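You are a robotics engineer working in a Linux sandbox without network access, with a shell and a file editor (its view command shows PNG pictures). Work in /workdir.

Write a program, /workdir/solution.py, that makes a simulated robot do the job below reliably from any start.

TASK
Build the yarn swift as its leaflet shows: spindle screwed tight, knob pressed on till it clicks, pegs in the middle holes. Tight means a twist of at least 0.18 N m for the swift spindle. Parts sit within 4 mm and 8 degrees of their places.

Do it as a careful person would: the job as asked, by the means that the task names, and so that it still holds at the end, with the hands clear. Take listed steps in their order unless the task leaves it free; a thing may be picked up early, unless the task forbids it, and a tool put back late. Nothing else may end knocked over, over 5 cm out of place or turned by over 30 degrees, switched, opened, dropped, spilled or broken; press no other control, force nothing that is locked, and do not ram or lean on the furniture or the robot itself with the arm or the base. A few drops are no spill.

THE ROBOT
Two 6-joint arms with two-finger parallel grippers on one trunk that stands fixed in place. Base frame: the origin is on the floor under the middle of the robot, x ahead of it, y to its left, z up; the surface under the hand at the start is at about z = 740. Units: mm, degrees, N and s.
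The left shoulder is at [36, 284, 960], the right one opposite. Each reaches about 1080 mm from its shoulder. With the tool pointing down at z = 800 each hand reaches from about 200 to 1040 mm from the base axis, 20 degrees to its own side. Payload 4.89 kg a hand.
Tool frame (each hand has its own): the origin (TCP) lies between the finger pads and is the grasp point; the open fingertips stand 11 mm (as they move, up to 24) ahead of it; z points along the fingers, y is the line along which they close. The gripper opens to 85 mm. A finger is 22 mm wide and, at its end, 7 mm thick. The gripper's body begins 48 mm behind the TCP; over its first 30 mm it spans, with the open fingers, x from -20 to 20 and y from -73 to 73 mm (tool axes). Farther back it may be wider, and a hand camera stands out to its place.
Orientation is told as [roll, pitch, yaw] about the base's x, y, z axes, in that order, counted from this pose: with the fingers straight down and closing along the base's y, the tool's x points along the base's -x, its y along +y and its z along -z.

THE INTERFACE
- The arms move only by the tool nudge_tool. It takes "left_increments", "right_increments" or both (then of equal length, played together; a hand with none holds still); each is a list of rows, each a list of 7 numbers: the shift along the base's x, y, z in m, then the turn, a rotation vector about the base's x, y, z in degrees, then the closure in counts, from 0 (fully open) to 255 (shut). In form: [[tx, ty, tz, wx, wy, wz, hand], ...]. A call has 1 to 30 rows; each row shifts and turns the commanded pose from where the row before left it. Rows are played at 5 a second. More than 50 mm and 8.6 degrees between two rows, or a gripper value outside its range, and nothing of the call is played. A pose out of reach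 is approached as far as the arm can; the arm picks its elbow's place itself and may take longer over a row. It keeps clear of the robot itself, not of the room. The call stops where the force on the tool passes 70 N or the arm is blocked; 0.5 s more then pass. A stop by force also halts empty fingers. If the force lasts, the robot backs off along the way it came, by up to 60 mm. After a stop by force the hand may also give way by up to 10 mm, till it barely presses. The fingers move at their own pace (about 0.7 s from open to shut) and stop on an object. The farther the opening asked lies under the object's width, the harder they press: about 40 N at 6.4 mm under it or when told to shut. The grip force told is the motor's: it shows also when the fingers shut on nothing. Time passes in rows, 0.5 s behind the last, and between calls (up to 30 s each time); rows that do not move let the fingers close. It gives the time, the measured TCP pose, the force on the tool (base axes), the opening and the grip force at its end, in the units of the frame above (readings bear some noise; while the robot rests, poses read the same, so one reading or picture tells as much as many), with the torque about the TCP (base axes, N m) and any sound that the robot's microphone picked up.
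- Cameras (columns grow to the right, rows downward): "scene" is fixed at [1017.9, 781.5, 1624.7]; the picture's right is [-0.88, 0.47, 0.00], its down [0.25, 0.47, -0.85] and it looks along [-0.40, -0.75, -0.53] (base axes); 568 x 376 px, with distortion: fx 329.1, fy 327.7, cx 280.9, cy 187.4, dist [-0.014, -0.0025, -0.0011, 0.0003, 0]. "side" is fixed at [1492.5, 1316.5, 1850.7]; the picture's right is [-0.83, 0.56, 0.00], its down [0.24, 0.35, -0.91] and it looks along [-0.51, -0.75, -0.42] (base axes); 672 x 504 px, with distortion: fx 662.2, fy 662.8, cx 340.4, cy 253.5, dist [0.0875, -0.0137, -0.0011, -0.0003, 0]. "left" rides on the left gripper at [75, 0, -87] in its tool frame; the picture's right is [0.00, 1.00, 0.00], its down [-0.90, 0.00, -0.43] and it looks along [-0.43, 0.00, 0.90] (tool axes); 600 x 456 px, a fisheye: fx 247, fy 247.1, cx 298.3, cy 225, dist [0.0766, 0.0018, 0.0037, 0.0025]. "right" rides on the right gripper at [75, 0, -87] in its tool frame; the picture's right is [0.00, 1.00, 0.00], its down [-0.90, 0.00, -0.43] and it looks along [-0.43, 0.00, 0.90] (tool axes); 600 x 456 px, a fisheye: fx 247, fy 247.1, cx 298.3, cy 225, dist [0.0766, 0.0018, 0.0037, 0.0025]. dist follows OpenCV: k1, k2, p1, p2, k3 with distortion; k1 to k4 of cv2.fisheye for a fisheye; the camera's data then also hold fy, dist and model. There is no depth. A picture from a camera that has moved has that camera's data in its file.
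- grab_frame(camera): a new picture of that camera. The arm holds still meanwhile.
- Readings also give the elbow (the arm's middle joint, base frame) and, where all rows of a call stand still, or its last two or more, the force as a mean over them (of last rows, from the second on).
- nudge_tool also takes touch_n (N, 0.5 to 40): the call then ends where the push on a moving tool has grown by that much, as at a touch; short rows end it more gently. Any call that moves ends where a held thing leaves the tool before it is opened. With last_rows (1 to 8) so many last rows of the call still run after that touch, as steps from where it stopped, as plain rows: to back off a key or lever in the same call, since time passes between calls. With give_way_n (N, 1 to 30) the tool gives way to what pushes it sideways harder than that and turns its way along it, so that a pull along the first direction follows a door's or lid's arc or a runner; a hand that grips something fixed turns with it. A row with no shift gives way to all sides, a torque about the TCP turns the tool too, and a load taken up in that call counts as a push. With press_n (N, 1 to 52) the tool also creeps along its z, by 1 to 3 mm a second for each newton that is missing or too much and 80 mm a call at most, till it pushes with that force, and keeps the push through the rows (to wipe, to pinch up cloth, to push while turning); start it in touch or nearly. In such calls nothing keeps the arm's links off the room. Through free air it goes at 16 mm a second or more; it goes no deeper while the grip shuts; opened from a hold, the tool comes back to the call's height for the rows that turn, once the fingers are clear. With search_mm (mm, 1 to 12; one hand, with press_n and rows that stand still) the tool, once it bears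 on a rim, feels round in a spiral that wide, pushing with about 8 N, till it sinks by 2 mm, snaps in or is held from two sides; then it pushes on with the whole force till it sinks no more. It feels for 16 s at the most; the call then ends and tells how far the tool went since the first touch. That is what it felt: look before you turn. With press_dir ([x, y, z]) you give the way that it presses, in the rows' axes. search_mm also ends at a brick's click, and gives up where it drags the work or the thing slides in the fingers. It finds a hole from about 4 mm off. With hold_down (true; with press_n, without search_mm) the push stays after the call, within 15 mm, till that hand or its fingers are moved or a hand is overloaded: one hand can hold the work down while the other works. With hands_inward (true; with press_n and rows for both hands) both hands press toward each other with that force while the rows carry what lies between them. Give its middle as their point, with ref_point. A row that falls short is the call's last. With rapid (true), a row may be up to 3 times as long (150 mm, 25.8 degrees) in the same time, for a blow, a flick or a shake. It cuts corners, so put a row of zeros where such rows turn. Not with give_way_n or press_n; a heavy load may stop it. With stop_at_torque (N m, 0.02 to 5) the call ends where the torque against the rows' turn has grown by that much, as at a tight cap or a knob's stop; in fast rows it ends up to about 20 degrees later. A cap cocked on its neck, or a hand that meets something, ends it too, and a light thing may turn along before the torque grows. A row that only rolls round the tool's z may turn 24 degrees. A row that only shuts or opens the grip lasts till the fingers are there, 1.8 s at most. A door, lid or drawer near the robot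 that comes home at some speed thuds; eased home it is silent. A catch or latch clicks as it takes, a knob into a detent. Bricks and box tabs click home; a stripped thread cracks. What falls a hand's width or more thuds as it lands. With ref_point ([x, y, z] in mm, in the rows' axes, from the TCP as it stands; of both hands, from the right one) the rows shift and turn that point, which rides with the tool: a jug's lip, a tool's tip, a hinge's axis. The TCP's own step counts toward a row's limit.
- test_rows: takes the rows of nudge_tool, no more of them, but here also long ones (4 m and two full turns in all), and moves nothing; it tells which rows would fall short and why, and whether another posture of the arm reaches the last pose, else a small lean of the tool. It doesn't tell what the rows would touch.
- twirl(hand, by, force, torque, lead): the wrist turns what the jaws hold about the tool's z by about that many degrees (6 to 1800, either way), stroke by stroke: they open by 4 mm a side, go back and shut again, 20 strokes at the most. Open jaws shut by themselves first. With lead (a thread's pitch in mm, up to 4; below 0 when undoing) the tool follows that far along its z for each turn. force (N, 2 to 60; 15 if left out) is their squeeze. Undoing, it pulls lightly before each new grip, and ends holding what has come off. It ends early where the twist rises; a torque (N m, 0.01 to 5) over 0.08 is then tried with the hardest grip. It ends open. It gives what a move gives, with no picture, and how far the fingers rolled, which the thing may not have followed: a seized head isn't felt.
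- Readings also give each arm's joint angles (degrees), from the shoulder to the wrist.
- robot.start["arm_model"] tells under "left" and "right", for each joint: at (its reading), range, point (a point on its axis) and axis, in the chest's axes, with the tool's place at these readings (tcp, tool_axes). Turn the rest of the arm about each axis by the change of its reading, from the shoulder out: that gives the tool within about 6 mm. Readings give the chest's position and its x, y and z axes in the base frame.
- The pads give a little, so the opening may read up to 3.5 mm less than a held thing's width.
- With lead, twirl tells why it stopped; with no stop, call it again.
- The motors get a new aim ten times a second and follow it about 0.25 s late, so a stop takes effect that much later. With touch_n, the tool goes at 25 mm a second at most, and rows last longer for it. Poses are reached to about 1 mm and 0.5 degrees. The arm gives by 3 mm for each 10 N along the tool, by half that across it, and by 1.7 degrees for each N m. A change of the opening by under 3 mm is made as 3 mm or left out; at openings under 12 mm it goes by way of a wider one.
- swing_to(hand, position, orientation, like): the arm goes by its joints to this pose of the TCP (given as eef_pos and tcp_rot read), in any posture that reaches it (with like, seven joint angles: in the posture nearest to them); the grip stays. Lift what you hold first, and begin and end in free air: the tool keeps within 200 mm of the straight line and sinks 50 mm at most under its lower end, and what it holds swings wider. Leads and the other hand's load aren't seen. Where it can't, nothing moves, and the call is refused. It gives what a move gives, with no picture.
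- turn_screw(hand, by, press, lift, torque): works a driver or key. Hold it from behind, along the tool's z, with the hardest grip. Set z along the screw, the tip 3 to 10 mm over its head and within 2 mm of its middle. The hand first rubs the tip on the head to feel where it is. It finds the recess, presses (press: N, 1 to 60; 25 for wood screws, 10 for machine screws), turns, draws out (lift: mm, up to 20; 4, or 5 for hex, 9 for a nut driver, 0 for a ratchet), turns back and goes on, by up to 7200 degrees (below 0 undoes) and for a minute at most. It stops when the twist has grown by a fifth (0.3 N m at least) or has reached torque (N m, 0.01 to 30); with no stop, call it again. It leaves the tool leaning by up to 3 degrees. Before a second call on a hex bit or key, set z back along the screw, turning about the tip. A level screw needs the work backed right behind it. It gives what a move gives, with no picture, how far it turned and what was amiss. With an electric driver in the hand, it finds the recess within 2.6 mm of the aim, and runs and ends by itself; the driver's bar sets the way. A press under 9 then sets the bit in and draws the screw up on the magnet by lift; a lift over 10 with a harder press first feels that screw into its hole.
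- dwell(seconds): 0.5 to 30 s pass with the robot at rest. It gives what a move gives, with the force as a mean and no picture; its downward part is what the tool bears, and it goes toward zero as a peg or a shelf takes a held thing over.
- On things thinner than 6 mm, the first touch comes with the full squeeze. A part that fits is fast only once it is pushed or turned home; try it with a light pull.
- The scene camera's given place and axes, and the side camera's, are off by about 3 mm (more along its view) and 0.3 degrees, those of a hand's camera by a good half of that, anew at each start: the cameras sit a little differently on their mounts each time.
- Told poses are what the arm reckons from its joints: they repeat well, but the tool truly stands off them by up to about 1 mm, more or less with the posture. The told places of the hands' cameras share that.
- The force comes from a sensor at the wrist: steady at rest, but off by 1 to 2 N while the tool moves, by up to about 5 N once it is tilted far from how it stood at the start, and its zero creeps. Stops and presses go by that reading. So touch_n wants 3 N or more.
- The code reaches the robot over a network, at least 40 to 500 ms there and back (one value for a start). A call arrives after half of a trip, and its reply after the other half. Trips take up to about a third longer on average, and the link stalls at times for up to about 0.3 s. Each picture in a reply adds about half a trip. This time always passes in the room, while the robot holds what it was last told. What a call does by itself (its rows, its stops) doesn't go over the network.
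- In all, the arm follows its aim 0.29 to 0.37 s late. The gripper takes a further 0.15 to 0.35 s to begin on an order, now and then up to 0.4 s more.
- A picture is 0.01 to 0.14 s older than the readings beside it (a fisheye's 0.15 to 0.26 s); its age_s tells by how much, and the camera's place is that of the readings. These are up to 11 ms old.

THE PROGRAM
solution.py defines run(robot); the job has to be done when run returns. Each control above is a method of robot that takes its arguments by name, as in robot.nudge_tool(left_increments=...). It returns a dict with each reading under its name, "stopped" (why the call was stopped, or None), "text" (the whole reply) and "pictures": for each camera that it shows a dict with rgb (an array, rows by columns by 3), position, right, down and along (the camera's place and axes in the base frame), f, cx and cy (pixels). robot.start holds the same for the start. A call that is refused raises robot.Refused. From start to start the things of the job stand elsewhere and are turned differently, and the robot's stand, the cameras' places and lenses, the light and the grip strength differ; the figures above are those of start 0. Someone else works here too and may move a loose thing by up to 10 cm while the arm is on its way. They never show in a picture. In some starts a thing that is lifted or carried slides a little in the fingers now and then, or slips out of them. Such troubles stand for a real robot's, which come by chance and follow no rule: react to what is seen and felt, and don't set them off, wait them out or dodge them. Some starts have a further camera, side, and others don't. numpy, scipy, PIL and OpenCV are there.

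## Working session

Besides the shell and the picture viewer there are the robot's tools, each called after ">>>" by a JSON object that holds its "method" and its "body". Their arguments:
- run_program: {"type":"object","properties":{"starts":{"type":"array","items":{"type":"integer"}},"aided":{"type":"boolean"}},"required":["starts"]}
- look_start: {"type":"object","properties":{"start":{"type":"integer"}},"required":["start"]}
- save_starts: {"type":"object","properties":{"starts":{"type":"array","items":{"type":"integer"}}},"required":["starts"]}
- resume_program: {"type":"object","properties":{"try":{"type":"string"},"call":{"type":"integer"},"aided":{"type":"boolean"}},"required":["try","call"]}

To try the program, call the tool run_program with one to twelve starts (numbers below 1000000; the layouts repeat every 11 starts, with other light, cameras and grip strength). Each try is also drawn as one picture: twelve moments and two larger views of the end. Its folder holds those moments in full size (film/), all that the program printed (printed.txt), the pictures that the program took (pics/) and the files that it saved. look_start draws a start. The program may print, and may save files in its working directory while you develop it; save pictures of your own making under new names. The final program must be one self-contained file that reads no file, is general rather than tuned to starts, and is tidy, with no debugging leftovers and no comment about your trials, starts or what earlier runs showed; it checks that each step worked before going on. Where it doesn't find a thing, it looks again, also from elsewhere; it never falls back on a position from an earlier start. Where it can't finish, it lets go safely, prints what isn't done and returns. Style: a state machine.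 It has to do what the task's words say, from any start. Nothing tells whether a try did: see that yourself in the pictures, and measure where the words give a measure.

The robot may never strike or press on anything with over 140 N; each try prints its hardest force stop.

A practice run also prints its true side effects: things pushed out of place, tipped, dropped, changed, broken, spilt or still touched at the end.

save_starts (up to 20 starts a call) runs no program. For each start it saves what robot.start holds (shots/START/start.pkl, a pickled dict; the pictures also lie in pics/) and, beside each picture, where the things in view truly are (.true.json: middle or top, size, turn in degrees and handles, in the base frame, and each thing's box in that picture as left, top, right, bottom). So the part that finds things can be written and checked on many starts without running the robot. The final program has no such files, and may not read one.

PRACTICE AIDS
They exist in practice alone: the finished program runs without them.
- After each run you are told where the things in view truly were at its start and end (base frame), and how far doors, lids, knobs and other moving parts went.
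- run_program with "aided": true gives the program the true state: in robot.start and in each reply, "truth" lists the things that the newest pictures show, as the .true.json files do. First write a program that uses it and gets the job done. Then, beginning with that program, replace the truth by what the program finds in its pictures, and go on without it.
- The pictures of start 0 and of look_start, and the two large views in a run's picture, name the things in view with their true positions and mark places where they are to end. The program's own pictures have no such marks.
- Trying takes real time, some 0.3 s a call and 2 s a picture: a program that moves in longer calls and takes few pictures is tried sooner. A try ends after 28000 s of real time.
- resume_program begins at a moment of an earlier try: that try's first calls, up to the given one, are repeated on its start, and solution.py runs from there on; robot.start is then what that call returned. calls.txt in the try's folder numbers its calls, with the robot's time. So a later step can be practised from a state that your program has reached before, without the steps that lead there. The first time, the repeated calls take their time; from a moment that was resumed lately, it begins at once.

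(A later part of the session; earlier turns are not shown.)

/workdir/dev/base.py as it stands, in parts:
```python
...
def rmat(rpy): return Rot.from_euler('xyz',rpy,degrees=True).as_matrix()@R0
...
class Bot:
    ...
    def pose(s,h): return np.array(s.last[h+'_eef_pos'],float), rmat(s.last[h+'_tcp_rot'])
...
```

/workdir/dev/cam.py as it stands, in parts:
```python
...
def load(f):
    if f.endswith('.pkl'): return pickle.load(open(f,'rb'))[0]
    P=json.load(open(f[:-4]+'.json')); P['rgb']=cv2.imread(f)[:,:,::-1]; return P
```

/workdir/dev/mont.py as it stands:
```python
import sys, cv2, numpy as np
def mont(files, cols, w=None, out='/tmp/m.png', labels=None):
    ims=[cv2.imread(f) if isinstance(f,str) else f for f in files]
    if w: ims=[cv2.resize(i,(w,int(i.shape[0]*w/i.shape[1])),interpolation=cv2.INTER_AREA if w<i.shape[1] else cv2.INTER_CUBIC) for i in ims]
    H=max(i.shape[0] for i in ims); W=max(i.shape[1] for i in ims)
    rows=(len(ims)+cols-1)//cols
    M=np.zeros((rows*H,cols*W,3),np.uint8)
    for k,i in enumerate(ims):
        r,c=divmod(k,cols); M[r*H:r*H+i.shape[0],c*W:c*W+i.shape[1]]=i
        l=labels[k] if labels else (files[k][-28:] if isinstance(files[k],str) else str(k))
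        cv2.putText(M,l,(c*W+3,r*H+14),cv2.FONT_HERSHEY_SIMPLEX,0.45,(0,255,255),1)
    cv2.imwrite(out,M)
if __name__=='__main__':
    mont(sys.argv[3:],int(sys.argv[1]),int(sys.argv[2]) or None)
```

```bash
cd /workdir; python3 dev/mont.py 5 380 shots/{0,1,2,3,4,5,6,7,8,10,11,12,14,15,16,17,18,19}/pics/000_right.png; python3 - <<'E'
import json
for s in [0,1,2,3,4,5,6,7,8,10,11,12]:
    for c in ('left','right'):
        j=json.load(open(f'/workdir/shots/{s}/pics/000_{c}.json'))
        import pickle,numpy as np
        st=pickle.load(open(f'/workdir/shots/{s}/start.pkl','rb'))
        print(s,c,j['f'],j['fy'],j['cx'],j['cy'],j['dist'],j['model'],st['pictures'][c]['rgb'].shape,np.round(np.array(j['position'])-st[c+'_eef_pos'],1),j['along'])
E
```

```text
0 left 247.0 247.1 298.3 225.0 [0.0766, 0.0018, 0.0037, 0.0025] fisheye (456, 600, 3) [-74.8   0.5  87.4] [0.4328, -0.0031, -0.9015]
0 right 247.0 247.1 298.3 225.0 [0.0766, 0.0018, 0.0037, 0.0025] fisheye (456, 600, 3) [-75.    0.7  87.6] [0.4297, 0.0006, -0.903]
1 left 247.0 247.1 298.3 225.0 [0.0766, 0.0018, 0.0037, 0.0025] fisheye (456, 600, 3) [-74.6   0.2  87.5] [0.4324, -0.0016, -0.9016]
1 right 247.0 247.1 298.3 225.0 [0.0766, 0.0018, 0.0037, 0.0025] fisheye (456, 600, 3) [-74.9   1.3  87.2] [0.4318, -0.0013, -0.9019]
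2 left 247.0 247.1 298.3 225.0 [0.0766, 0.0018, 0.0037, 0.0025] fisheye (456, 600, 3) [-74.7   0.3  87.8] [0.4312, 0.0003, -0.9023]
2 right 247.0 247.1 298.3 225.0 [0.0766, 0.0018, 0.0037, 0.0025] fisheye (456, 600, 3) [-75.1   1.   87.2] [0.4318, 0.0001, -0.9019]
3 left 247.0 247.1 298.3 225.0 [0.0766, 0.0018, 0.0037, 0.0025] fisheye (456, 600, 3) [-74.5   0.2  87.6] [0.4294, -0.0017, -0.9031]
3 right 247.0 247.1 298.3 225.0 [0.0766, 0.0018, 0.0037, 0.0025] fisheye (456, 600, 3) [-74.3   0.3  87.2] [0.4315, 0.0014, -0.9021]
4 left 247.0 247.1 298.3 225.0 [0.0766, 0.0018, 0.0037, 0.0025] fisheye (456, 600, 3) [-75.3  -0.3  87.5] [0.431, 0.0001, -0.9023]
4 right 247.0 247.1 298.3 225.0 [0.0766, 0.0018, 0.0037, 0.0025] fisheye (456, 600, 3) [-74.4  -0.7  87.5] [0.4287, 0.0016, -0.9035]
5 left 247.0 247.1 298.3 225.0 [0.0766, 0.0018, 0.0037, 0.0025] fisheye (456, 600, 3) [-75.3   0.6  87.9] [0.4316, -0.0005, -0.9021]
5 right 247.0 247.1 298.3 225.0 [0.0766, 0.0018, 0.0037, 0.0025] fisheye (456, 600, 3) [-75.8   0.5  87.1] [0.43, 0.0013, -0.9028]
6 left 247.0 247.1 298.3 225.0 [0.0766, 0.0018, 0.0037, 0.0025] fisheye (456, 600, 3) [-75.6   0.1  87.8] [0.4311, 0.0002, -0.9023]
6 right 247.0 247.1 298.3 225.0 [0.0766, 0.0018, 0.0037, 0.0025] fisheye (456, 600, 3) [-75.2  -1.2  87.5] [0.4294, -0.0006, -0.9032]
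7 left 247.0 247.1 298.3 225.0 [0.0766, 0.0018, 0.0037, 0.0025] fisheye (456, 600, 3) [-74.9  -0.6  87.6] [0.4324, -0.0014, -0.9017]
7 right 247.0 247.1 298.3 225.0 [0.0766, 0.0018, 0.0037, 0.0025] fisheye (456, 600, 3) [-74.2  -0.5  87.2] [0.4319, -0.0018, -0.9019]
8 left 247.0 247.1 298.3 225.0 [0.0766, 0.0018, 0.0037, 0.0025] fisheye (456, 600, 3) [-74.8   0.4  87.6] [0.4309, 0.0, -0.9024]
8 right 247.0 247.1 298.3 225.0 [0.0766, 0.0018, 0.0037, 0.0025] fisheye (456, 600, 3) [-75.6   1.3  87.2] [0.4321, -0.0025, -0.9018]
10 left 247.0 247.1 298.3 225.0 [0.0766, 0.0018, 0.0037, 0.0025] fisheye (456, 600, 3) [-75.1   1.   88. ] [0.4309, -0.0003, -0.9024]
10 right 247.0 247.1 298.3 225.0 [0.0766, 0.0018, 0.0037, 0.0025] fisheye (456, 600, 3) [-76.    0.6  87. ] [0.4306, 0.001, -0.9025]
11 left 247.0 247.1 298.3 225.0 [0.0766, 0.0018, 0.0037, 0.0025] fisheye (456, 600, 3) [-75.7   0.3  87.6] [0.4286, -0.0026, -0.9034]
11 right 247.0 247.1 298.3 225.0 [0.0766, 0.0018, 0.0037, 0.0025] fisheye (456, 600, 3) [-75.7  -1.   87.1] [0.4297, -0.0005, -0.9029]
12 left 247.0 247.1 298.3 225.0 [0.0766, 0.0018, 0.0037, 0.0025] fisheye (456, 600, 3) [-75.5   0.   87.9] [0.4298, -0.0022, -0.9029]
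12 right 247.0 247.1 298.3 225.0 [0.0766, 0.0018, 0.0037, 0.0025] fisheye (456, 600, 3) [-75.4  -1.   87.3] [0.4303, 0.0004, -0.9027]
```

View /tmp/m.png

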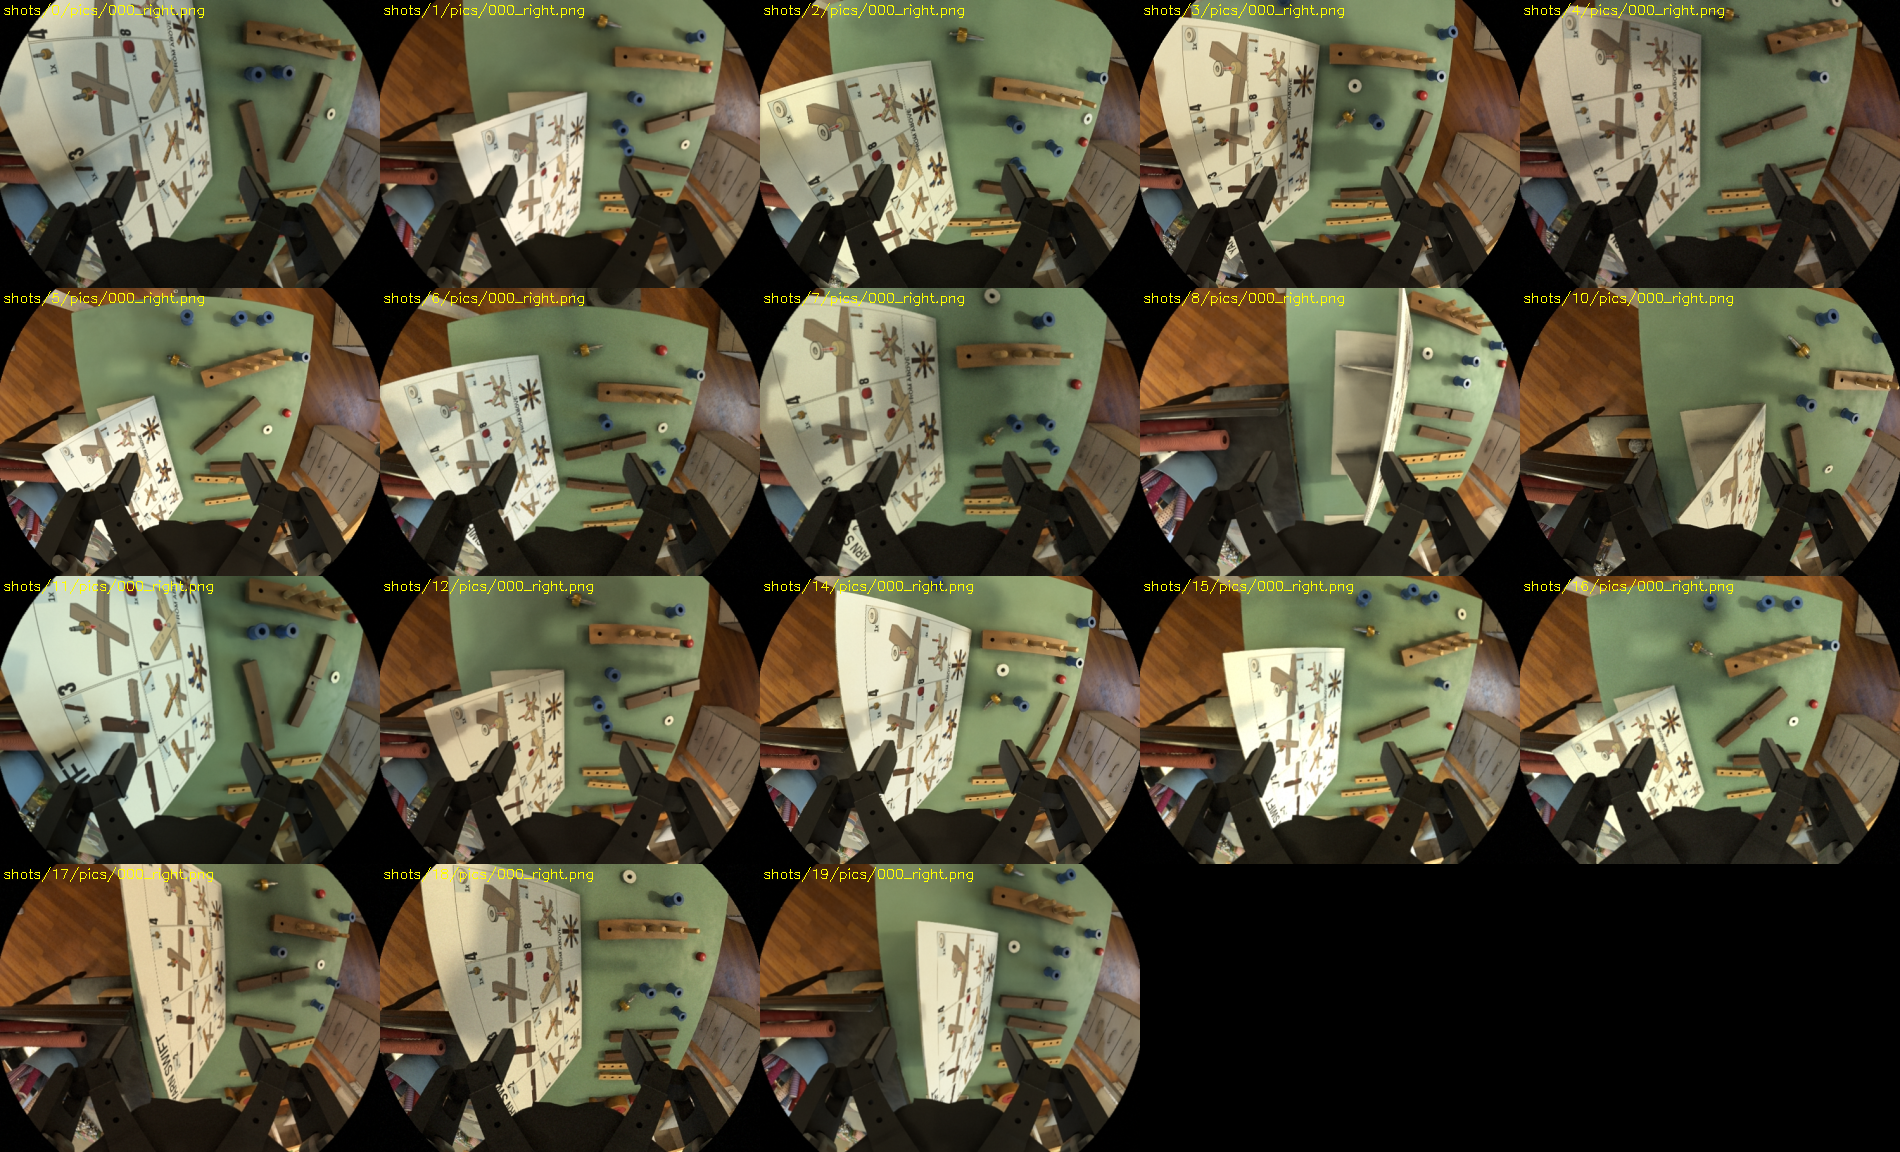

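```bash
cd /workdir; cat > /tmp/a.py <<'E'
import sys,glob; sys.path.insert(0,'/workdir/dev')
from cam import *; from base import *
np.set_printoptions(precision=3,suppress=True,linewidth=200)
for f in sorted(glob.glob('runs/004_start0/*.pkl'))+sorted(glob.glob('runs/003_start0/*.pkl')):
    P,o=pickle.load(open(f,'rb')); R=rmat(o['left_tcp_rot']); p=np.array(o['left_eef_pos'])
    print(f[-12:],p,o['left_tcp_rot'],np.round(R.T@(P['position']-p),1),R.T@P['right'],R.T@P['along'],P['age_s'])
E
python3 /tmp/a.py
```

```text
Traceback (most recent call last):
  File "/tmp/a.py", line 5, in <module>
    P,o=pickle.load(open(f,'rb')); R=rmat(o['left_tcp_rot']); p=np.array(o['left_eef_pos'])
                                          ~^^^^^^^^^^^^^^^^
KeyError: 'left_tcp_rot'
```

```bash
cd /workdir; cat > /tmp/a.py <<'E'
import sys,glob,re; sys.path.insert(0,'/workdir/dev')
from cam import *; from base import *
np.set_printoptions(precision=4,suppress=True,linewidth=200)
P,o=pickle.load(open('runs/004_start0/cal00.pkl','rb')); print({k:v for k,v in o.items() if k!='truth'})
for l in open('runs/003_start0/printed.txt'):
    m=re.match(r'(\w+) (\[.*?\]) (\[.*?\])',l)
    if not m: continue
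    P=load(f'runs/003_start0/{m[1]}.pkl'); p=np.array(eval(m[2])); R=rmat(eval(m[3]))
    print(m[1],p,np.round(R.T@(P['position']-p),1),R.T@P['right'],R.T@P['along'],P['age_s'])
for l in open('runs/004_start0/printed.txt'):
    m=re.match(r'grip (\d+) \S+ (\[.*?\]) (\[.*?\])',l)
    if not m: continue
    P=load(f'runs/004_start0/g{m[1]}.pkl'); p=np.array(eval(m[2])); R=rmat(eval(m[3]))
    print(m[1],p,np.round(R.T@(P['position']-p),1),R.T@P['right'],R.T@P['along'],P['age_s'])
E
python3 /tmp/a.py
```

```text
{'stopped': None, 'text': 'taken', 'taken': ''}
knob0 [573.1  66.9 790.1] [ 74.4   0.2 -87.7] [0.0019 1.     0.0005] [-0.4307  0.0003  0.9025] 0.186
knob1 [523.1  49.5 816.3] [ 75.    0.3 -87.8] [ 0.0008  1.     -0.001 ] [-0.4304  0.0013  0.9027] 0.16
washer0 [731.4  41.8 782.4] [ 74.6   0.1 -87.5] [ 0.0008  1.     -0.0008] [-0.4306  0.0011  0.9025] 0.173
washer1 [680.3  22.7 811.8] [ 75.9   0.8 -87.2] [ 0.0014  1.     -0.0011] [-0.4304  0.0016  0.9027] 0.16
lfoot0 [702.9 -95.5 806.6] [ 75.4   0.6 -87. ] [0.0006 1.     0.0005] [-0.4311 -0.0002  0.9022] 0.169
lfoot1 [703.5 -36.  844.6] [ 75.1   0.2 -87.4] [ 0.0021  1.     -0.0013] [-0.4292  0.002   0.9032] 0.169
ufoot0 [ 765.2 -161.5  897.5] [ 75.1   0.5 -87.7] [0.0006 1.     0.    ] [-0.4303  0.0002  0.9028] 0.169
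ufoot1 [ 783.3 -182.9  843.4] [ 74.9   0.5 -87.5] [ 0.0019  1.     -0.0007] [-0.4306  0.0015  0.9026] 0.191
arm0 [ 849.2 -136.5  898.1] [ 74.8   0.4 -87.6] [0.001  1.0001 0.0002] [-0.4303  0.0002  0.9027] 0.192
arm1 [951.4 -43.  845.1] [ 74.5   0.1 -87.8] [ 0.001   1.     -0.0002] [-0.431   0.0006  0.9023] 0.169
arm2 [951.4 -41.7 889.7] [ 74.7  -0.1 -87.6] [ 0.0013  1.     -0.0015] [-0.4305  0.002   0.9026] 0.185
roller0 [ 615.7 -195.1  836.1] [ 74.9   0.4 -87.2] [ 0.0018  1.     -0.0003] [-0.4308  0.001   0.9024] 0.163
roller1 [354.  -27.9 833.3] [ 75.1   0.6 -87.7] [ 0.002   1.     -0.0017] [-0.4299  0.0023  0.903 ] 0.184
peg0 [518.5 -59.8 872.2] [ 74.4   0.2 -87.3] [ 0.0013  1.     -0.0008] [-0.4301  0.0012  0.9028] 0.18
peg1 [578.1 -59.9 850.8] [ 74.7   0.2 -87.5] [ 0.0008  1.     -0.0005] [-0.431   0.0009  0.9023] 0.187
spin0 [ 456.7 -267.8  786.3] [ 74.9   0.3 -87.5] [ 0.0017  1.0001 -0.0001] [-0.4302  0.0008  0.9027] 0.186
spin1 [ 378.9 -296.   785.8] [ 75.3  -0.1 -87.4] [ 0.0011  1.     -0.0003] [-0.4302  0.0007  0.9027] 0.182
spin2 [ 425.5 -253.3  816.1] [ 74.5  -0.1 -87.2] [ 0.0016  1.0001 -0.0008] [-0.4305  0.0014  0.9026] 0.188
0 [429.8  49.8 772.1] [ 74.8  -0.  -87.7] [ 0.0005  1.     -0.0005] [-0.4304  0.0006  0.9026] 0.173
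50 [430.3  50.5 771.5] [ 74.5   0.3 -87.6] [ 0.0012  1.     -0.0004] [-0.4306  0.0008  0.9025] 0.175
100 [429.1  49.9 771.9] [ 74.4   0.1 -88. ] [ 0.0008  1.     -0.0006] [-0.43    0.0009  0.9028] 0.186
140 [429.8  49.8 771.7] [ 74.6   0.2 -87.4] [ 0.0015  1.     -0.0009] [-0.4298  0.0015  0.9028] 0.169
170 [430.1  50.1 772.3] [ 74.8   0.  -87.5] [ 0.0016  1.     -0.    ] [-0.4304  0.0007  0.9027] 0.179
200 [430.2  50.  772.2] [ 74.7   0.1 -87.6] [ 0.0016  1.     -0.    ] [-0.4304  0.0006  0.9027] 0.184
225 [430.1  50.1 771.8] [ 74.9   0.1 -87.8] [0.0008 1.     0.0003] [-0.4298  0.0001  0.9029] 0.188
255 [429.9  49.8 771.7] [ 74.7   0.1 -87.7] [ 0.0013  1.     -0.0003] [-0.4306  0.0007  0.9026] 0.192
```

```bash
cd /workdir; cat > dev/v0.py <<'E'
import math
import cv2
import numpy as np
from scipy.spatial.transform import Rotation

TABLE = 740.0
UP = np.array([0.0, 0.0, 1.0])

def vec(*a): return np.array(a, float)
def unit(v): return v / np.maximum(np.linalg.norm(v, axis=-1, keepdims=True), 1e-9)
def turn(v): return Rotation.from_rotvec(np.radians(v)).as_matrix()
def turn_of(R): return np.degrees(Rotation.from_matrix(R).as_rotvec())
def about_z(a): return turn([0, 0, a])

class Pose:
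    def __init__(self, p=(0, 0, 0), R=np.eye(3)):
        self.p, self.R = np.array(p, float), np.array(R, float)
    def __matmul__(self, o): return Pose(self.p + self.R @ o.p, self.R @ o.R)
    def inv(self): return Pose(-self.R.T @ self.p, self.R.T)
    def out(self, x): return np.asarray(x, float) @ self.R.T + self.p
    def into(self, x): return (np.asarray(x, float) - self.p) @ self.R
    @property
    def yaw(self): return math.degrees(math.atan2(self.R[1, 0], self.R[0, 0]))

def ring(x, y, z, r, n):
    a = (np.arange(n) + 0.5) * 2 * np.pi / n
    c, s = np.cos(a), np.sin(a)
    return np.c_[x + r * c, y + r * s, np.full(n, z)], np.c_[-s, c, np.zeros(n)]

def line(a, b, step=3.0, trim=1.5):
    a, b = vec(*a), vec(*b)
    L = np.linalg.norm(b - a)
    n = max(1, int((L - 2 * trim) / step))
    t = (trim + (np.arange(n) + 0.5) * (L - 2 * trim) / n) / L
    return a + t[:, None] * (b - a), np.tile((b - a) / L, (n, 1))

def join(pairs): return tuple(np.concatenate(c) for c in zip(*pairs))

def box_hides(lo, hi, X, eye):
    d = eye - X
    d = np.where(np.abs(d) < 1e-9, 1e-9, d)
    a, b = (lo - X) / d, (hi - X) / d
    return np.maximum(np.minimum(a, b).max(1), 0) < np.minimum(np.maximum(a, b).min(1), 1)

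class Bar:
    def __init__(self, length, width, height, notch, holes):
        l, w, h, n = length / 2, width / 2, height / 2, notch / 2
        self.half = vec(l, w, h)
        self.boxes = [(vec(-l, -w, -h), vec(-n, w, h)), (vec(n, -w, -h), vec(l, w, h)), (vec(-l, -w, -h), vec(l, w, 0))]
        side = [(-l, -h), (l, -h), (l, h), (n, h), (n, 0), (-n, 0), (-n, h), (-l, h)]
        parts = []
        for (x0, z0), (x1, z1) in zip(side, side[1:] + side[:1]):
            parts += [line((x0, y, z0), (x1, y, z1), 4) for y in (-w, w)] + [line((x0, -w, z0), (x0, w, z0), 2)]
        for x, r in holes:
            parts += [ring(x, 0, z, r, 16) for z in (-h, h if x else 0)]
        self.X, self.T = join(parts)
    def edges(self, eye): return self.X, self.T
    def hides(self, X, eye, grow):
        return np.any([box_hides(lo - grow, hi + grow, X, eye) for lo, hi in self.boxes], 0)

class Turned:
    def __init__(self, profile, bores=()):
        self.profile = np.array(profile, float)
        self.bores = bores
        d = unit(np.diff(self.profile, axis=0))
        self.normals = np.c_[d[:, 1], -d[:, 0]]
    def edges(self, eye):
        parts = [ring(0, 0, z, r, 24) for r, z in self.bores]
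        rho, az = math.hypot(eye[0], eye[1]), math.atan2(eye[1], eye[0])
        for i in range(1, len(self.profile) - 1):
            r, z = self.profile[i]
            n0, n1 = self.normals[i - 1], self.normals[i]
            if n0[0] * n1[1] - n0[1] * n1[0] <= 0: continue
            X, T = ring(0, 0, z, r, max(16, int(3.2 * r)))
            radial = X[:, :2] @ eye[:2] / r - r
            f0, f1 = n0[0] * radial + n0[1] * (eye[2] - z), n1[0] * radial + n1[1] * (eye[2] - z)
            keep = (f0 * f1 < 0) | ((f0 > 0) & (n0 @ n1 < 0.3))
            parts.append((X[keep], T[keep]))
        for (r0, z0), (r1, z1), n in zip(self.profile, self.profile[1:], self.normals):
            if n[0] < 0.1 or math.hypot(r1 - r0, z1 - z0) < 3.5: continue
            c = (r0 - n[1] / n[0] * (eye[2] - z0)) / max(rho, 1e-6)
            if abs(c) < 1:
                for a in (az - math.acos(c), az + math.acos(c)):
                    parts.append(line((r0 * math.cos(a), r0 * math.sin(a), z0), (r1 * math.cos(a), r1 * math.sin(a), z1), 2, 0.7))
        return join(parts)
    def hides(self, X, eye, grow):
        d = eye - X
        dz = np.where(np.abs(d[:, 2]) < 1e-9, 1e-9, d[:, 2])
        nearest = -(X[:, :2] * d[:, :2]).sum(1) / np.maximum((d[:, :2] ** 2).sum(1), 1e-9)
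        hidden = np.zeros(len(X), bool)
        for (r0, z0), (r1, z1) in zip(self.profile, self.profile[1:]):
            r = (min(r0, r1) if grow < 0 else max(r0, r1)) + grow
            lo, hi = z0 - grow, z1 + grow
            if z1 <= z0 or hi <= lo or r <= 0: continue
            a, b = (lo - X[:, 2]) / dz, (hi - X[:, 2]) / dz
            t0, t1 = np.maximum(np.minimum(a, b), 0), np.minimum(np.maximum(a, b), 1)
            t = np.clip(nearest, t0, t1)
            hidden |= (t0 < t1) & (((X[:, :2] + t[:, None] * d[:, :2]) ** 2).sum(1) < r * r)
        return hidden

SHAPES = {
 'foot': Bar(240, 32, 20, 33, [(0, 4.2)]),
 'arm': Bar(280, 28, 16, 29, [(x, 5.2) for x in (-122, -92, -62, 0, 62, 92, 122)]),
 'washer': Turned([(0, -4), (16, -4), (16, 4), (0, 4)], [(5.3, -4), (5.3, 4)]),
 'knob': Turned([(0, -10), (13, -10), (13, 4), (11.5, 7), (8, 9), (0, 10)]),
 'roller': Turned([(0, -22.5), (15, -22.5), (15, -18.5), (11.3, -16), (11.3, 16), (15, 18.5), (15, 22.5), (0, 22.5)], [(6.75, -22.5), (6.75, 22.5)]),
 'peg': Turned([(0, -15), (5, -15), (5, 0), (9, 0), (9, 3), (6, 3), (6, 57), (4.5, 60), (0, 60)]),
 'spindle': Turned([(0, -24), (2.5, -24), (4, -22), (4, -8), (15, -8), (15, 8), (5, 8), (5, 34), (4, 34), (4, 43), (0, 43)]),
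}

class View:
    def __init__(self, pic):
        self.pic = pic
        R = np.array([pic['right'], pic['down'], pic['along']], float).T
        self.told = Pose(pic['position'], Rotation.from_matrix(R).as_matrix())
        self.cam = self.told
        self.f, self.c, self.k = vec(pic['f'], pic['fy']), vec(pic['cx'], pic['cy']), np.array(pic['dist'], float)
        rgb = cv2.GaussianBlur(np.asarray(pic['rgb'], np.float32), (0, 0), 0.6)
        self.rgb = rgb
        self.opp = rgb @ np.array([[.3, 1.3, 0], [.5, -1.3, -.9], [.2, 0, .9]], np.float32)
        self.blocked = None
    def project(self, X):
        d = self.cam.into(X)
        r = np.maximum(np.hypot(d[..., 0], d[..., 1]), 1e-9)
        th = np.arctan2(r, d[..., 2])
        t2 = th * th
        k = self.k
        s = th * (1 + t2 * (k[0] + t2 * (k[1] + t2 * (k[2] + t2 * k[3])))) / r
        return self.c + self.f * d[..., :2] * s[..., None]
    def inside(self, uv):
        h, w = self.rgb.shape[:2]
        return (uv[..., 0] > 3) & (uv[..., 0] < w - 4) & (uv[..., 1] > 3) & (uv[..., 1] < h - 4) & (np.linalg.norm((uv - self.c) / self.f, axis=-1) < 1.18)

def sample(img, uv):
    return cv2.remap(img, uv[..., 0].astype(np.float32), uv[..., 1].astype(np.float32), cv2.INTER_LINEAR, borderMode=cv2.BORDER_REPLICATE)

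def outline(view, shape, pose, others=()):
    eye = pose.into(view.cam.p)
    X, T = shape.edges(eye)
    keep = ~shape.hides(X, eye, -0.15)
    X, T = pose.out(X[keep]), T[keep] @ pose.R.T
    uv = view.project(X)
    keep = view.inside(uv)
    for s, p in others:
        keep &= ~s.hides(p.into(X), p.into(view.cam.p), 1.0)
    X, T, uv = X[keep], T[keep], uv[keep]
    if view.blocked is not None and len(X):
        keep = view.blocked[uv[:, 1].astype(int), uv[:, 0].astype(int)] == 0
        X, T, uv = X[keep], T[keep], uv[keep]
    return X, T, uv

def find_edges(view, X, T, uv, reach):
    t = unit(view.project(X + 0.1 * T) - uv)
    n = np.c_[-t[:, 1], t[:, 0]]
    s = np.arange(-math.ceil(reach) - 1.5, math.ceil(reach) + 1.6, 0.5)
    grid = uv[:, None] + s[None, :, None] * n[:, None]
    prof = sum(sample(view.opp, grid + k * t[:, None]) for k in (-1, 0, 1)) / 3
    g = np.linalg.norm(prof[:, 2:] - prof[:, :-2], axis=2)
    level = (prof[:, 2:, 0] + prof[:, :-2, 0]) / 2 + 25
    rel = (g / level)[:, 1:-1]
    a, b, c = g[:, :-2], g[:, 1:-1], g[:, 2:]
    at = s[2:-2] + 0.25 * (a - c) / np.minimum(a - 2 * b + c, -1e-6)
    merit = np.where((b >= a) & (b > c), np.minimum(rel, 0.3) * np.exp(-0.5 * (np.clip(at, -50, 50) / (0.6 * reach + 0.3)) ** 2), 0)
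    best = merit.argmax(1)
    i = np.arange(len(X))
    found = merit[i, best] > 0
    return n, np.where(found, at[i, best], 0), np.where(found, np.clip((rel[i, best] - 0.025) / 0.1, 0, 1), 0)

def fit(items, views, reaches=(7, 5, 3, 2, 1.5, 1.5), mount=None, wobble=0.0, others=()):
    """items: (shape, pose, sigma6)"""
    poses = [p for _, p, _ in items]
    N = len(items)
    sig = np.concatenate([np.array(s, float) for _, _, s in items] + [[2.5, 2.5, 3.5, .3, .3, .3] if mount is not None else [1e-4] * 6] + [[max(wobble, 1e-4)] * 3] * len(views))
    x = np.zeros(len(sig))
    base = [v.cam for v in views]
    for reach in reaches:
        rows, res, wts, own = [], [], [], []
        for j, v in enumerate(views):
            for i, (shape, _, _) in enumerate(items):
                X, T, uv = outline(v, shape, poses[i], list(others) + [(items[k][0], poses[k]) for k in range(N) if k != i])
                if not len(X): continue
                n, d, w = find_edges(v, X, T, uv, reach)
                G = np.stack([((v.project(X + 0.05 * e) - uv) * n).sum(1) / 0.05 for e in np.eye(3)], 1)
                J = np.zeros((len(X), len(x)))
                J[:, 6 * i:6 * i + 3] = G
                J[:, 6 * i + 3:6 * i + 6] = np.radians(np.cross(X - poses[i].p, G))
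                J[:, 6 * N:6 * N + 3] = -G @ v.cam.R
                J[:, 6 * N + 3:6 * N + 6] = -np.radians(np.cross(X - v.cam.p, G)) @ v.cam.R
                J[:, 6 * N + 6 + 3 * j:6 * N + 9 + 3 * j] = -G
                rows.append(J); res.append(d); wts.append(w); own.append(np.full(len(X), i))
        J, d, w, own = np.concatenate(rows), np.concatenate(res), np.concatenate(wts), np.concatenate(own)
        dx = np.zeros(len(x))
        for scale in (reach / 2, reach / 3, reach / 4):
            W = w / (1 + ((d - J @ dx) / scale) ** 2) / (4 * scale * scale)
            H = (J * W[:, None]).T @ J + np.diag(sig ** -2.0)
            dx = np.linalg.solve(H, J.T @ (W * d) - x / sig ** 2)
        x += dx
        poses = [Pose(p.p + dx[6 * i:6 * i + 3], turn(dx[6 * i + 3:6 * i + 6]) @ p.R) for i, p in enumerate(poses)]
        for j, v in enumerate(views):
            c = base[j] @ Pose(x[6 * N:6 * N + 3], turn(x[6 * N + 3:6 * N + 6]))
            v.cam = Pose(c.p + x[6 * N + 6 + 3 * j:6 * N + 9 + 3 * j], c.R)
    r = d - J @ dx
    good = (np.abs(r) < 0.8) & (w > 0.2)
    return poses, [good[own == i].mean() if (own == i).any() else 0 for i in range(N)], x[6 * N:], np.sqrt(np.diag(np.linalg.inv(H))), np.sqrt(np.mean(r[good] ** 2))

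def draw(view, items, scale=3, others=()):
    im = cv2.resize(np.clip(np.asarray(view.pic['rgb'])[:, :, ::-1] * 1.3, 0, 255).astype(np.uint8), None, fx=scale, fy=scale, interpolation=cv2.INTER_CUBIC)
    for s, p in items:
        X, T, uv = outline(view, s, p, others)
        for u in uv: cv2.circle(im, tuple(int(round(a)) for a in ((u + .5) * scale - .5) * 16), 12, (0, 255, 255), -1, cv2.LINE_AA, 4)
    return im
E
cat > /tmp/a.py <<'E'
import sys,glob,re,time; sys.path.insert(0,'/workdir/dev')
from cam import load; from v0 import *
np.set_printoptions(precision=2,suppress=True,linewidth=200)
def mk(f):
    v=View(load(f)); dark=(v.rgb.max(2)<55)&(v.rgb.max(2)-v.rgb.min(2)<14); dark[:240]=0
    v.blocked=cv2.dilate(cv2.morphologyEx(dark.astype(np.uint8),cv2.MORPH_OPEN,np.ones((7,7))),np.ones((13,13))); return v
views=[mk(f) for f in sorted(glob.glob('runs/004_start0/cal*.pkl'))]
flat=[5,5,.5,.01,.01,3]
FL=turn([180,0,0])
items=[(SHAPES['washer'],Pose([681,42,744]),flat),(SHAPES['foot'],Pose([703,-40,750],about_z(167)),flat),(SHAPES['foot'],Pose([779,-172,750],about_z(23)@FL),flat),(SHAPES['arm'],Pose([948,-43,748],about_z(-89)),flat),(SHAPES['knob'],Pose([523,67,750]),flat),(SHAPES['roller'],Pose([597,-144,762.5]),flat)]
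t=time.time()
poses,q,x,sd,rms=fit(items,views,(9,7,5,4,3,2,1.5,1.5,1.5),mount=True,wobble=.4)
print(time.time()-t,q,rms); print('mount',x[:6],sd[36:42]); print(x[6:].reshape(-1,3))
for p in poses: print(p.p,p.yaw)
cv2.imwrite('/tmp/m.png',draw(views[4],[(i[0],p) for i,p in zip(items,poses)]))
import pickle; pickle.dump(x[:6],open('/tmp/mount0.pkl','wb'))
E
python3 /tmp/a.py
```

```text
1.915468454360962 [np.float64(0.8208128078817734), np.float64(0.6991562409077684), np.float64(0.6629834254143646), np.float64(0.8326558265582655), np.float64(0.9325259515570934), np.float64(0.7747105966162066)] 0.3667291301892066
mount [-1.61  0.1  -0.96  0.03  0.03 -0.  ] [0.36 0.15 0.22 0.02 0.11 0.24]
[[ 0.26  0.27 -0.2 ]
 [ 0.11  0.2  -0.13]
 [-0.17 -0.02 -0.62]
 [-0.2  -0.06 -0.61]
 [-0.03 -0.   -0.38]
 [ 0.44 -0.16 -0.41]
 [-0.06 -0.21 -0.34]
 [ 0.05 -0.29 -0.24]
 [-0.46 -0.06  0.23]
 [-0.02  0.01  0.32]
 [ 0.24  0.09  0.43]
 [ 0.19  0.02  0.4 ]
 [ 0.03  0.15  0.43]
 [ 0.08  0.03  0.38]
 [-0.19 -0.11  0.4 ]
 [-0.31  0.16  0.37]]
[682.81  42.29 743.  ] 0.006197001619291853
[703.74 -41.05 749.86] 166.32197013952205
[ 780.26 -174.98  750.35] 22.58416117644893
[951.99 -44.29 748.63] -88.74895671726324
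[522.18  68.92 749.94] 0.004083084629311675
[ 596.3  -144.94  762.69] 0.0028366049148495494
```

View /tmp/m.png

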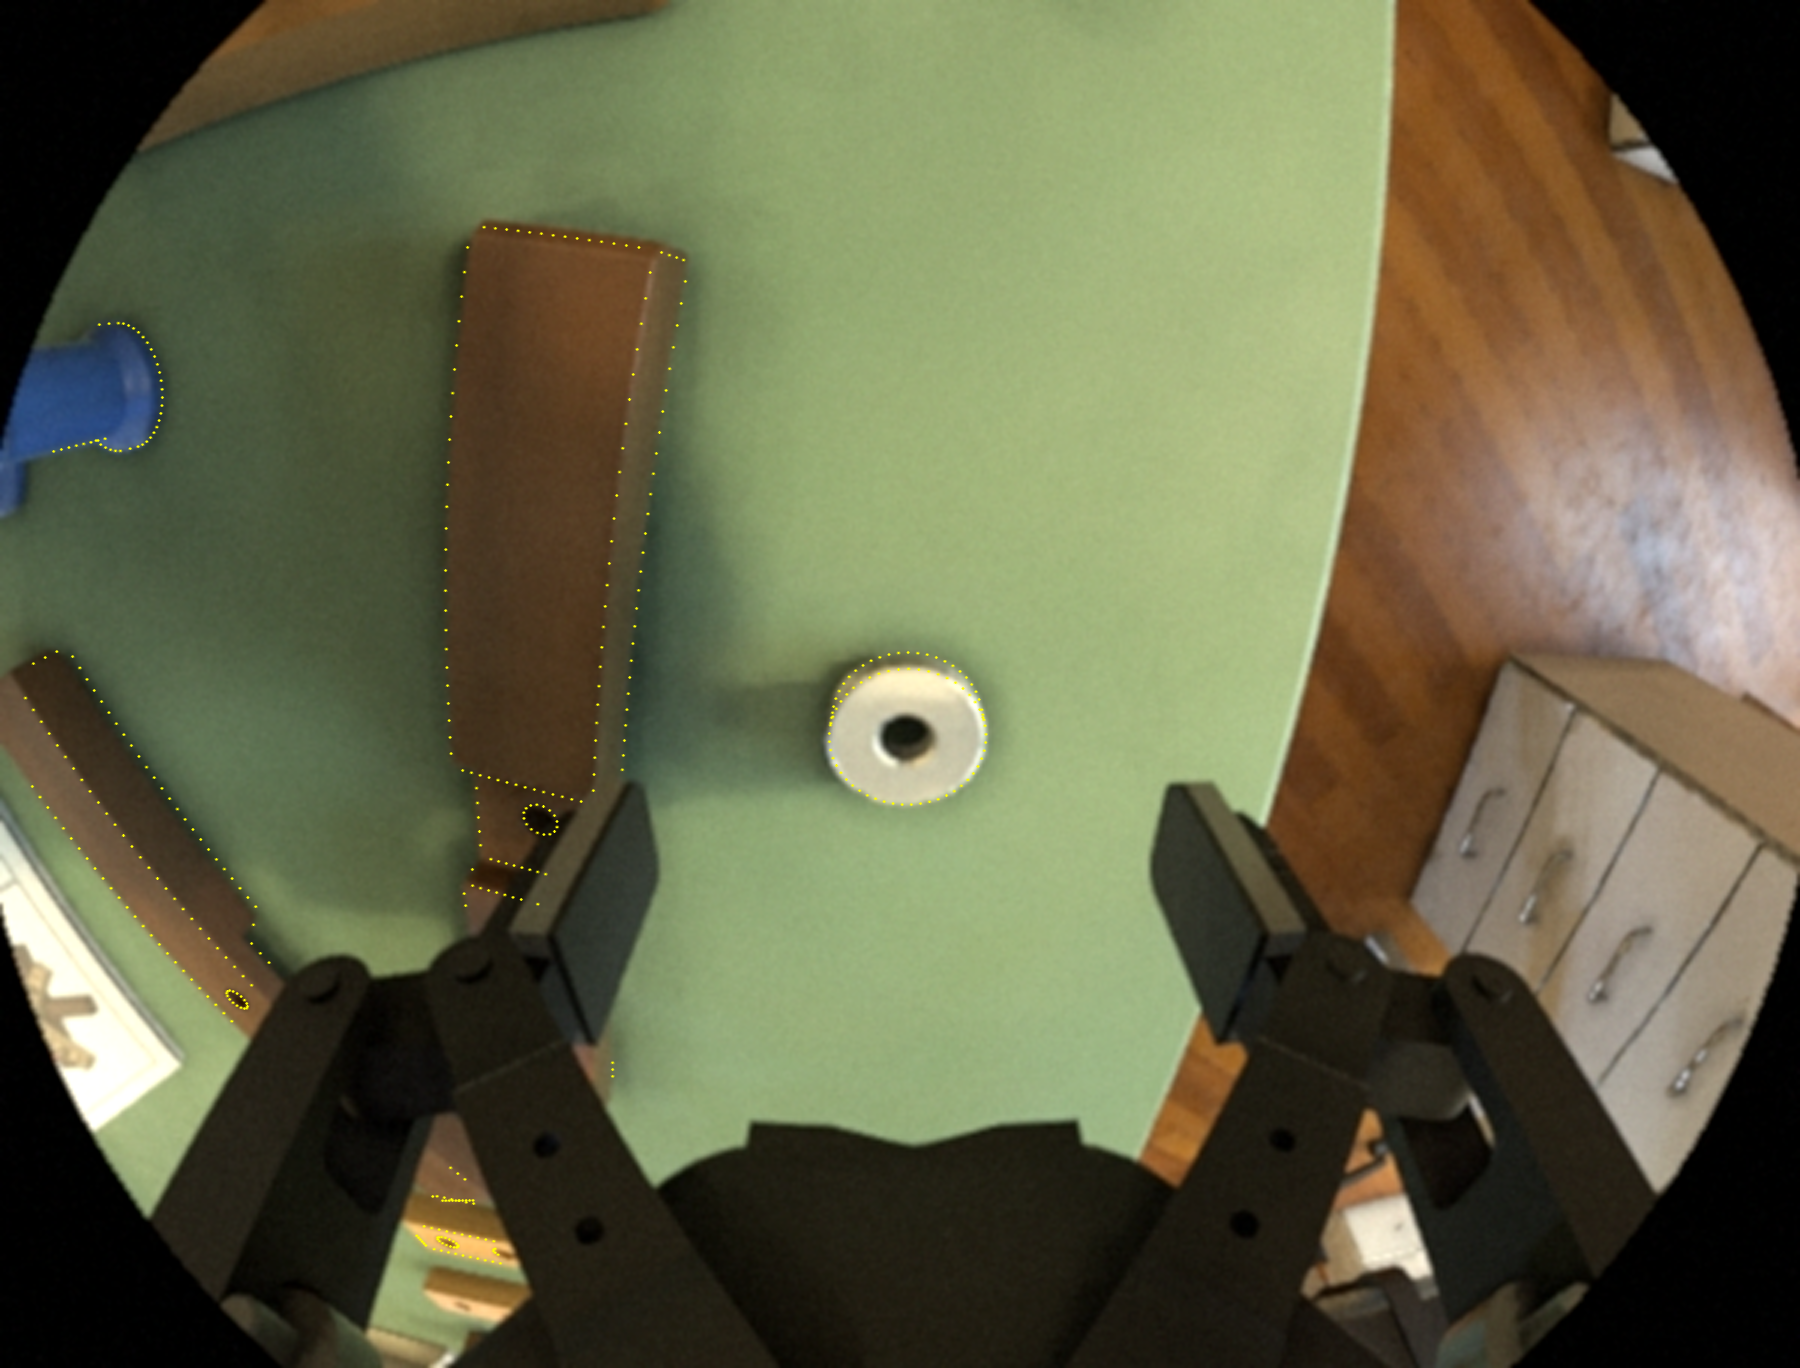

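```bash
cd /workdir; python3 - <<'E'
s=open('dev/v0.py').read()
s=s.replace("[[2.5, 2.5, 3.5, .3, .3, .3] if mount is not None else [1e-4] * 6]","[mount if mount is not None else [1e-6] * 11]")
s=s.replace("6 * N + 6 + 3 * j:6 * N + 9 + 3 * j","6 * N + 11 + 3 * j:6 * N + 14 + 3 * j")
s=s.replace("                rows.append(J);","""                q = (uv - v.c) / v.f
                radial = ((uv - v.c) * n).sum(1)
                r2 = (q * q).sum(1)
                J[:, 6 * N + 6:6 * N + 11] = np.c_[radial / 100, n, radial * r2 / 100, (uv[:, 1] - v.c[1]) * n[:, 1] / 100]
                rows.append(J);""")
s=s.replace("    base = [v.cam for v in views]\n","    base = [v.cam for v in views]\n    lens = [(v.f.copy(), v.c.copy(), v.k.copy()) for v in views]\n")
s=s.replace("    r = d - J @ dx\n","""            e = x[6 * N + 6:6 * N + 11]
            v.f = lens[j][0] * (1 + e[0] / 100) * vec(1, 1 + e[4] / 100); v.c = lens[j][1] + e[1:3]; v.k = lens[j][2] + vec(e[3] / 100, 0, 0, 0)
    r = d - J @ dx
""")
open('dev/v0.py','w').write(s)
E
cat > /tmp/a.py <<'E'
import sys,glob,re,time; sys.path.insert(0,'/workdir/dev')
from cam import load; from v0 import *
np.set_printoptions(precision=2,suppress=True,linewidth=200)
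def mk(f):
    v=View(load(f)); dark=(v.rgb.max(2)<55)&(v.rgb.max(2)-v.rgb.min(2)<14); dark[:240]=0
    v.blocked=cv2.dilate(cv2.morphologyEx(dark.astype(np.uint8),cv2.MORPH_OPEN,np.ones((7,7))),np.ones((13,13))); return v
for name,fs in (('cal',sorted(glob.glob('runs/004_start0/cal*.pkl'))),('parts',sorted(glob.glob('runs/003_start0/*.pkl')))):
  for lens in ([1e-6]*5,[2,1e-6,1e-6,1e-6,1e-6],[2,3,3,2,1]):
    views=[mk(f) for f in fs]
    flat=[5,5,.2,.01,.01,3]
    FL=turn([180,0,0])
    items=[(SHAPES['washer'],Pose([681,42,744]),flat),(SHAPES['foot'],Pose([703,-40,750],about_z(167)),flat),(SHAPES['foot'],Pose([779,-172,750],about_z(23)@FL),flat),(SHAPES['arm'],Pose([948,-43,748],about_z(-89)),flat),(SHAPES['knob'],Pose([523,67,750]),flat),(SHAPES['roller'],Pose([597,-144,762.5]),flat)]
    t=time.time()
    poses,q,x,sd,rms=fit(items,views,(9,7,5,4,3,3,2,2,1.5,1.5,1.5),mount=[2.5,2.5,3.5,.3,.3,.3]+lens,wobble=.4)
    print(name,np.round(q,2),rms); print('mount',x[:11],'\n   sd',sd[36:47]); print('wobble',x[11:].reshape(-1,3).std(0))
    print([tuple(float(a) for a in np.round(np.r_[p.p-i[1].p,p.yaw-i[1].yaw],1)) for p,i in zip(poses,items)])
E
python3 /tmp/a.py
```

```text
cal [0.82 0.7  0.65 0.83 0.94 0.77] 0.368326082718095
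mount [-1.62  0.24 -0.99  0.06  0.04 -0.    0.   -0.    0.    0.   -0.  ] 
   sd [0.36 0.12 0.14 0.02 0.11 0.24 0.   0.   0.   0.   0.  ]
wobble [0.22 0.15 0.4 ]
[(1.8, 0.3, -0.8, 0.0), (0.7, -1.0, -0.0, -0.7), (1.3, -3.3, 0.2, -0.4), (4.5, -1.4, 0.4, 0.2), (-0.8, 1.9, 0.0, 0.0), (-0.7, -1.0, 0.2, 0.0)]
cal [0.81 0.69 0.67 0.84 0.93 0.78] 0.3640556512326336
mount [-1.6   0.06 -2.07 -0.    0.03  0.    0.46 -0.    0.    0.    0.  ] 
   sd [0.36 0.12 0.26 0.02 0.11 0.24 0.09 0.   0.   0.   0.  ]
wobble [0.22 0.13 0.45]
[(1.8, 0.3, -0.7, 0.0), (0.8, -1.1, -0.0, -0.7), (1.2, -2.9, 0.2, -0.4), (4.0, -1.2, 0.3, 0.2), (-0.8, 1.9, 0.1, 0.0), (-0.7, -0.9, 0.2, 0.0)]
cal [0.82 0.68 0.67 0.83 0.94 0.78] 0.36229244361439567
mount [-1.61  0.74 -2.13 -0.23  0.02 -0.01  0.49 -0.08  1.65  0.01 -0.08] 
   sd [0.37 0.21 0.34 0.06 0.12 0.24 0.16 0.3  0.31 0.06 0.04]
wobble [0.22 0.14 0.48]
[(1.8, 0.3, -0.4, 0.0), (0.7, -1.0, 0.2, -0.7), (1.3, -2.9, 0.1, -0.4), (4.1, -1.2, 0.0, 0.2), (-0.8, 1.9, 0.0, 0.0), (-0.7, -0.9, 0.1, 0.0)]
parts [0.8  0.58 0.68 0.82 0.83 0.6 ] 0.37744565756607407
mount [-1.92  0.83  0.25  0.07  0.19 -0.39  0.   -0.    0.    0.   -0.  ] 
   sd [0.17 0.16 0.15 0.02 0.02 0.02 0.   0.   0.   0.   0.  ]
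wobble [0.38 0.36 0.66]
[(2.0, 0.8, -0.6, -0.0), (1.7, 0.3, -0.1, -0.2), (2.5, 0.2, 0.1, 0.3), (3.4, 2.1, 0.1, 0.6), (0.8, 0.9, 0.3, -0.0), (1.8, 0.7, 0.1, -0.0)]
parts [0.8  0.58 0.69 0.83 0.84 0.59] 0.3746131431917758
mount [-1.98  0.75 -0.58  0.04  0.21 -0.4   0.34 -0.    0.   -0.   -0.  ] 
   sd [0.17 0.16 0.21 0.02 0.02 0.02 0.06 0.   0.   0.   0.  ]
wobble [0.4  0.36 0.64]
[(2.0, 0.9, -0.5, -0.0), (1.7, 0.4, -0.0, -0.2), (2.5, 0.1, 0.1, 0.3), (3.5, 2.1, 0.0, 0.6), (0.7, 1.0, 0.3, -0.0), (1.9, 0.7, 0.1, -0.0)]
parts [0.8  0.58 0.71 0.82 0.84 0.61] 0.3674790862266259
mount [-2.29  1.3  -0.38  0.02  0.09 -0.4   0.34 -1.02  0.63 -0.01 -0.35] 
   sd [0.19 0.18 0.24 0.04 0.05 0.02 0.09 0.28 0.2  0.04 0.05]
wobble [0.44 0.39 0.62]
[(2.0, 1.1, -0.4, -0.0), (1.7, 0.5, 0.0, -0.2), (2.6, 0.1, -0.0, 0.3), (3.5, 2.2, -0.1, 0.6), (0.7, 0.9, 0.3, -0.0), (2.1, 0.6, 0.1, -0.0)]
```

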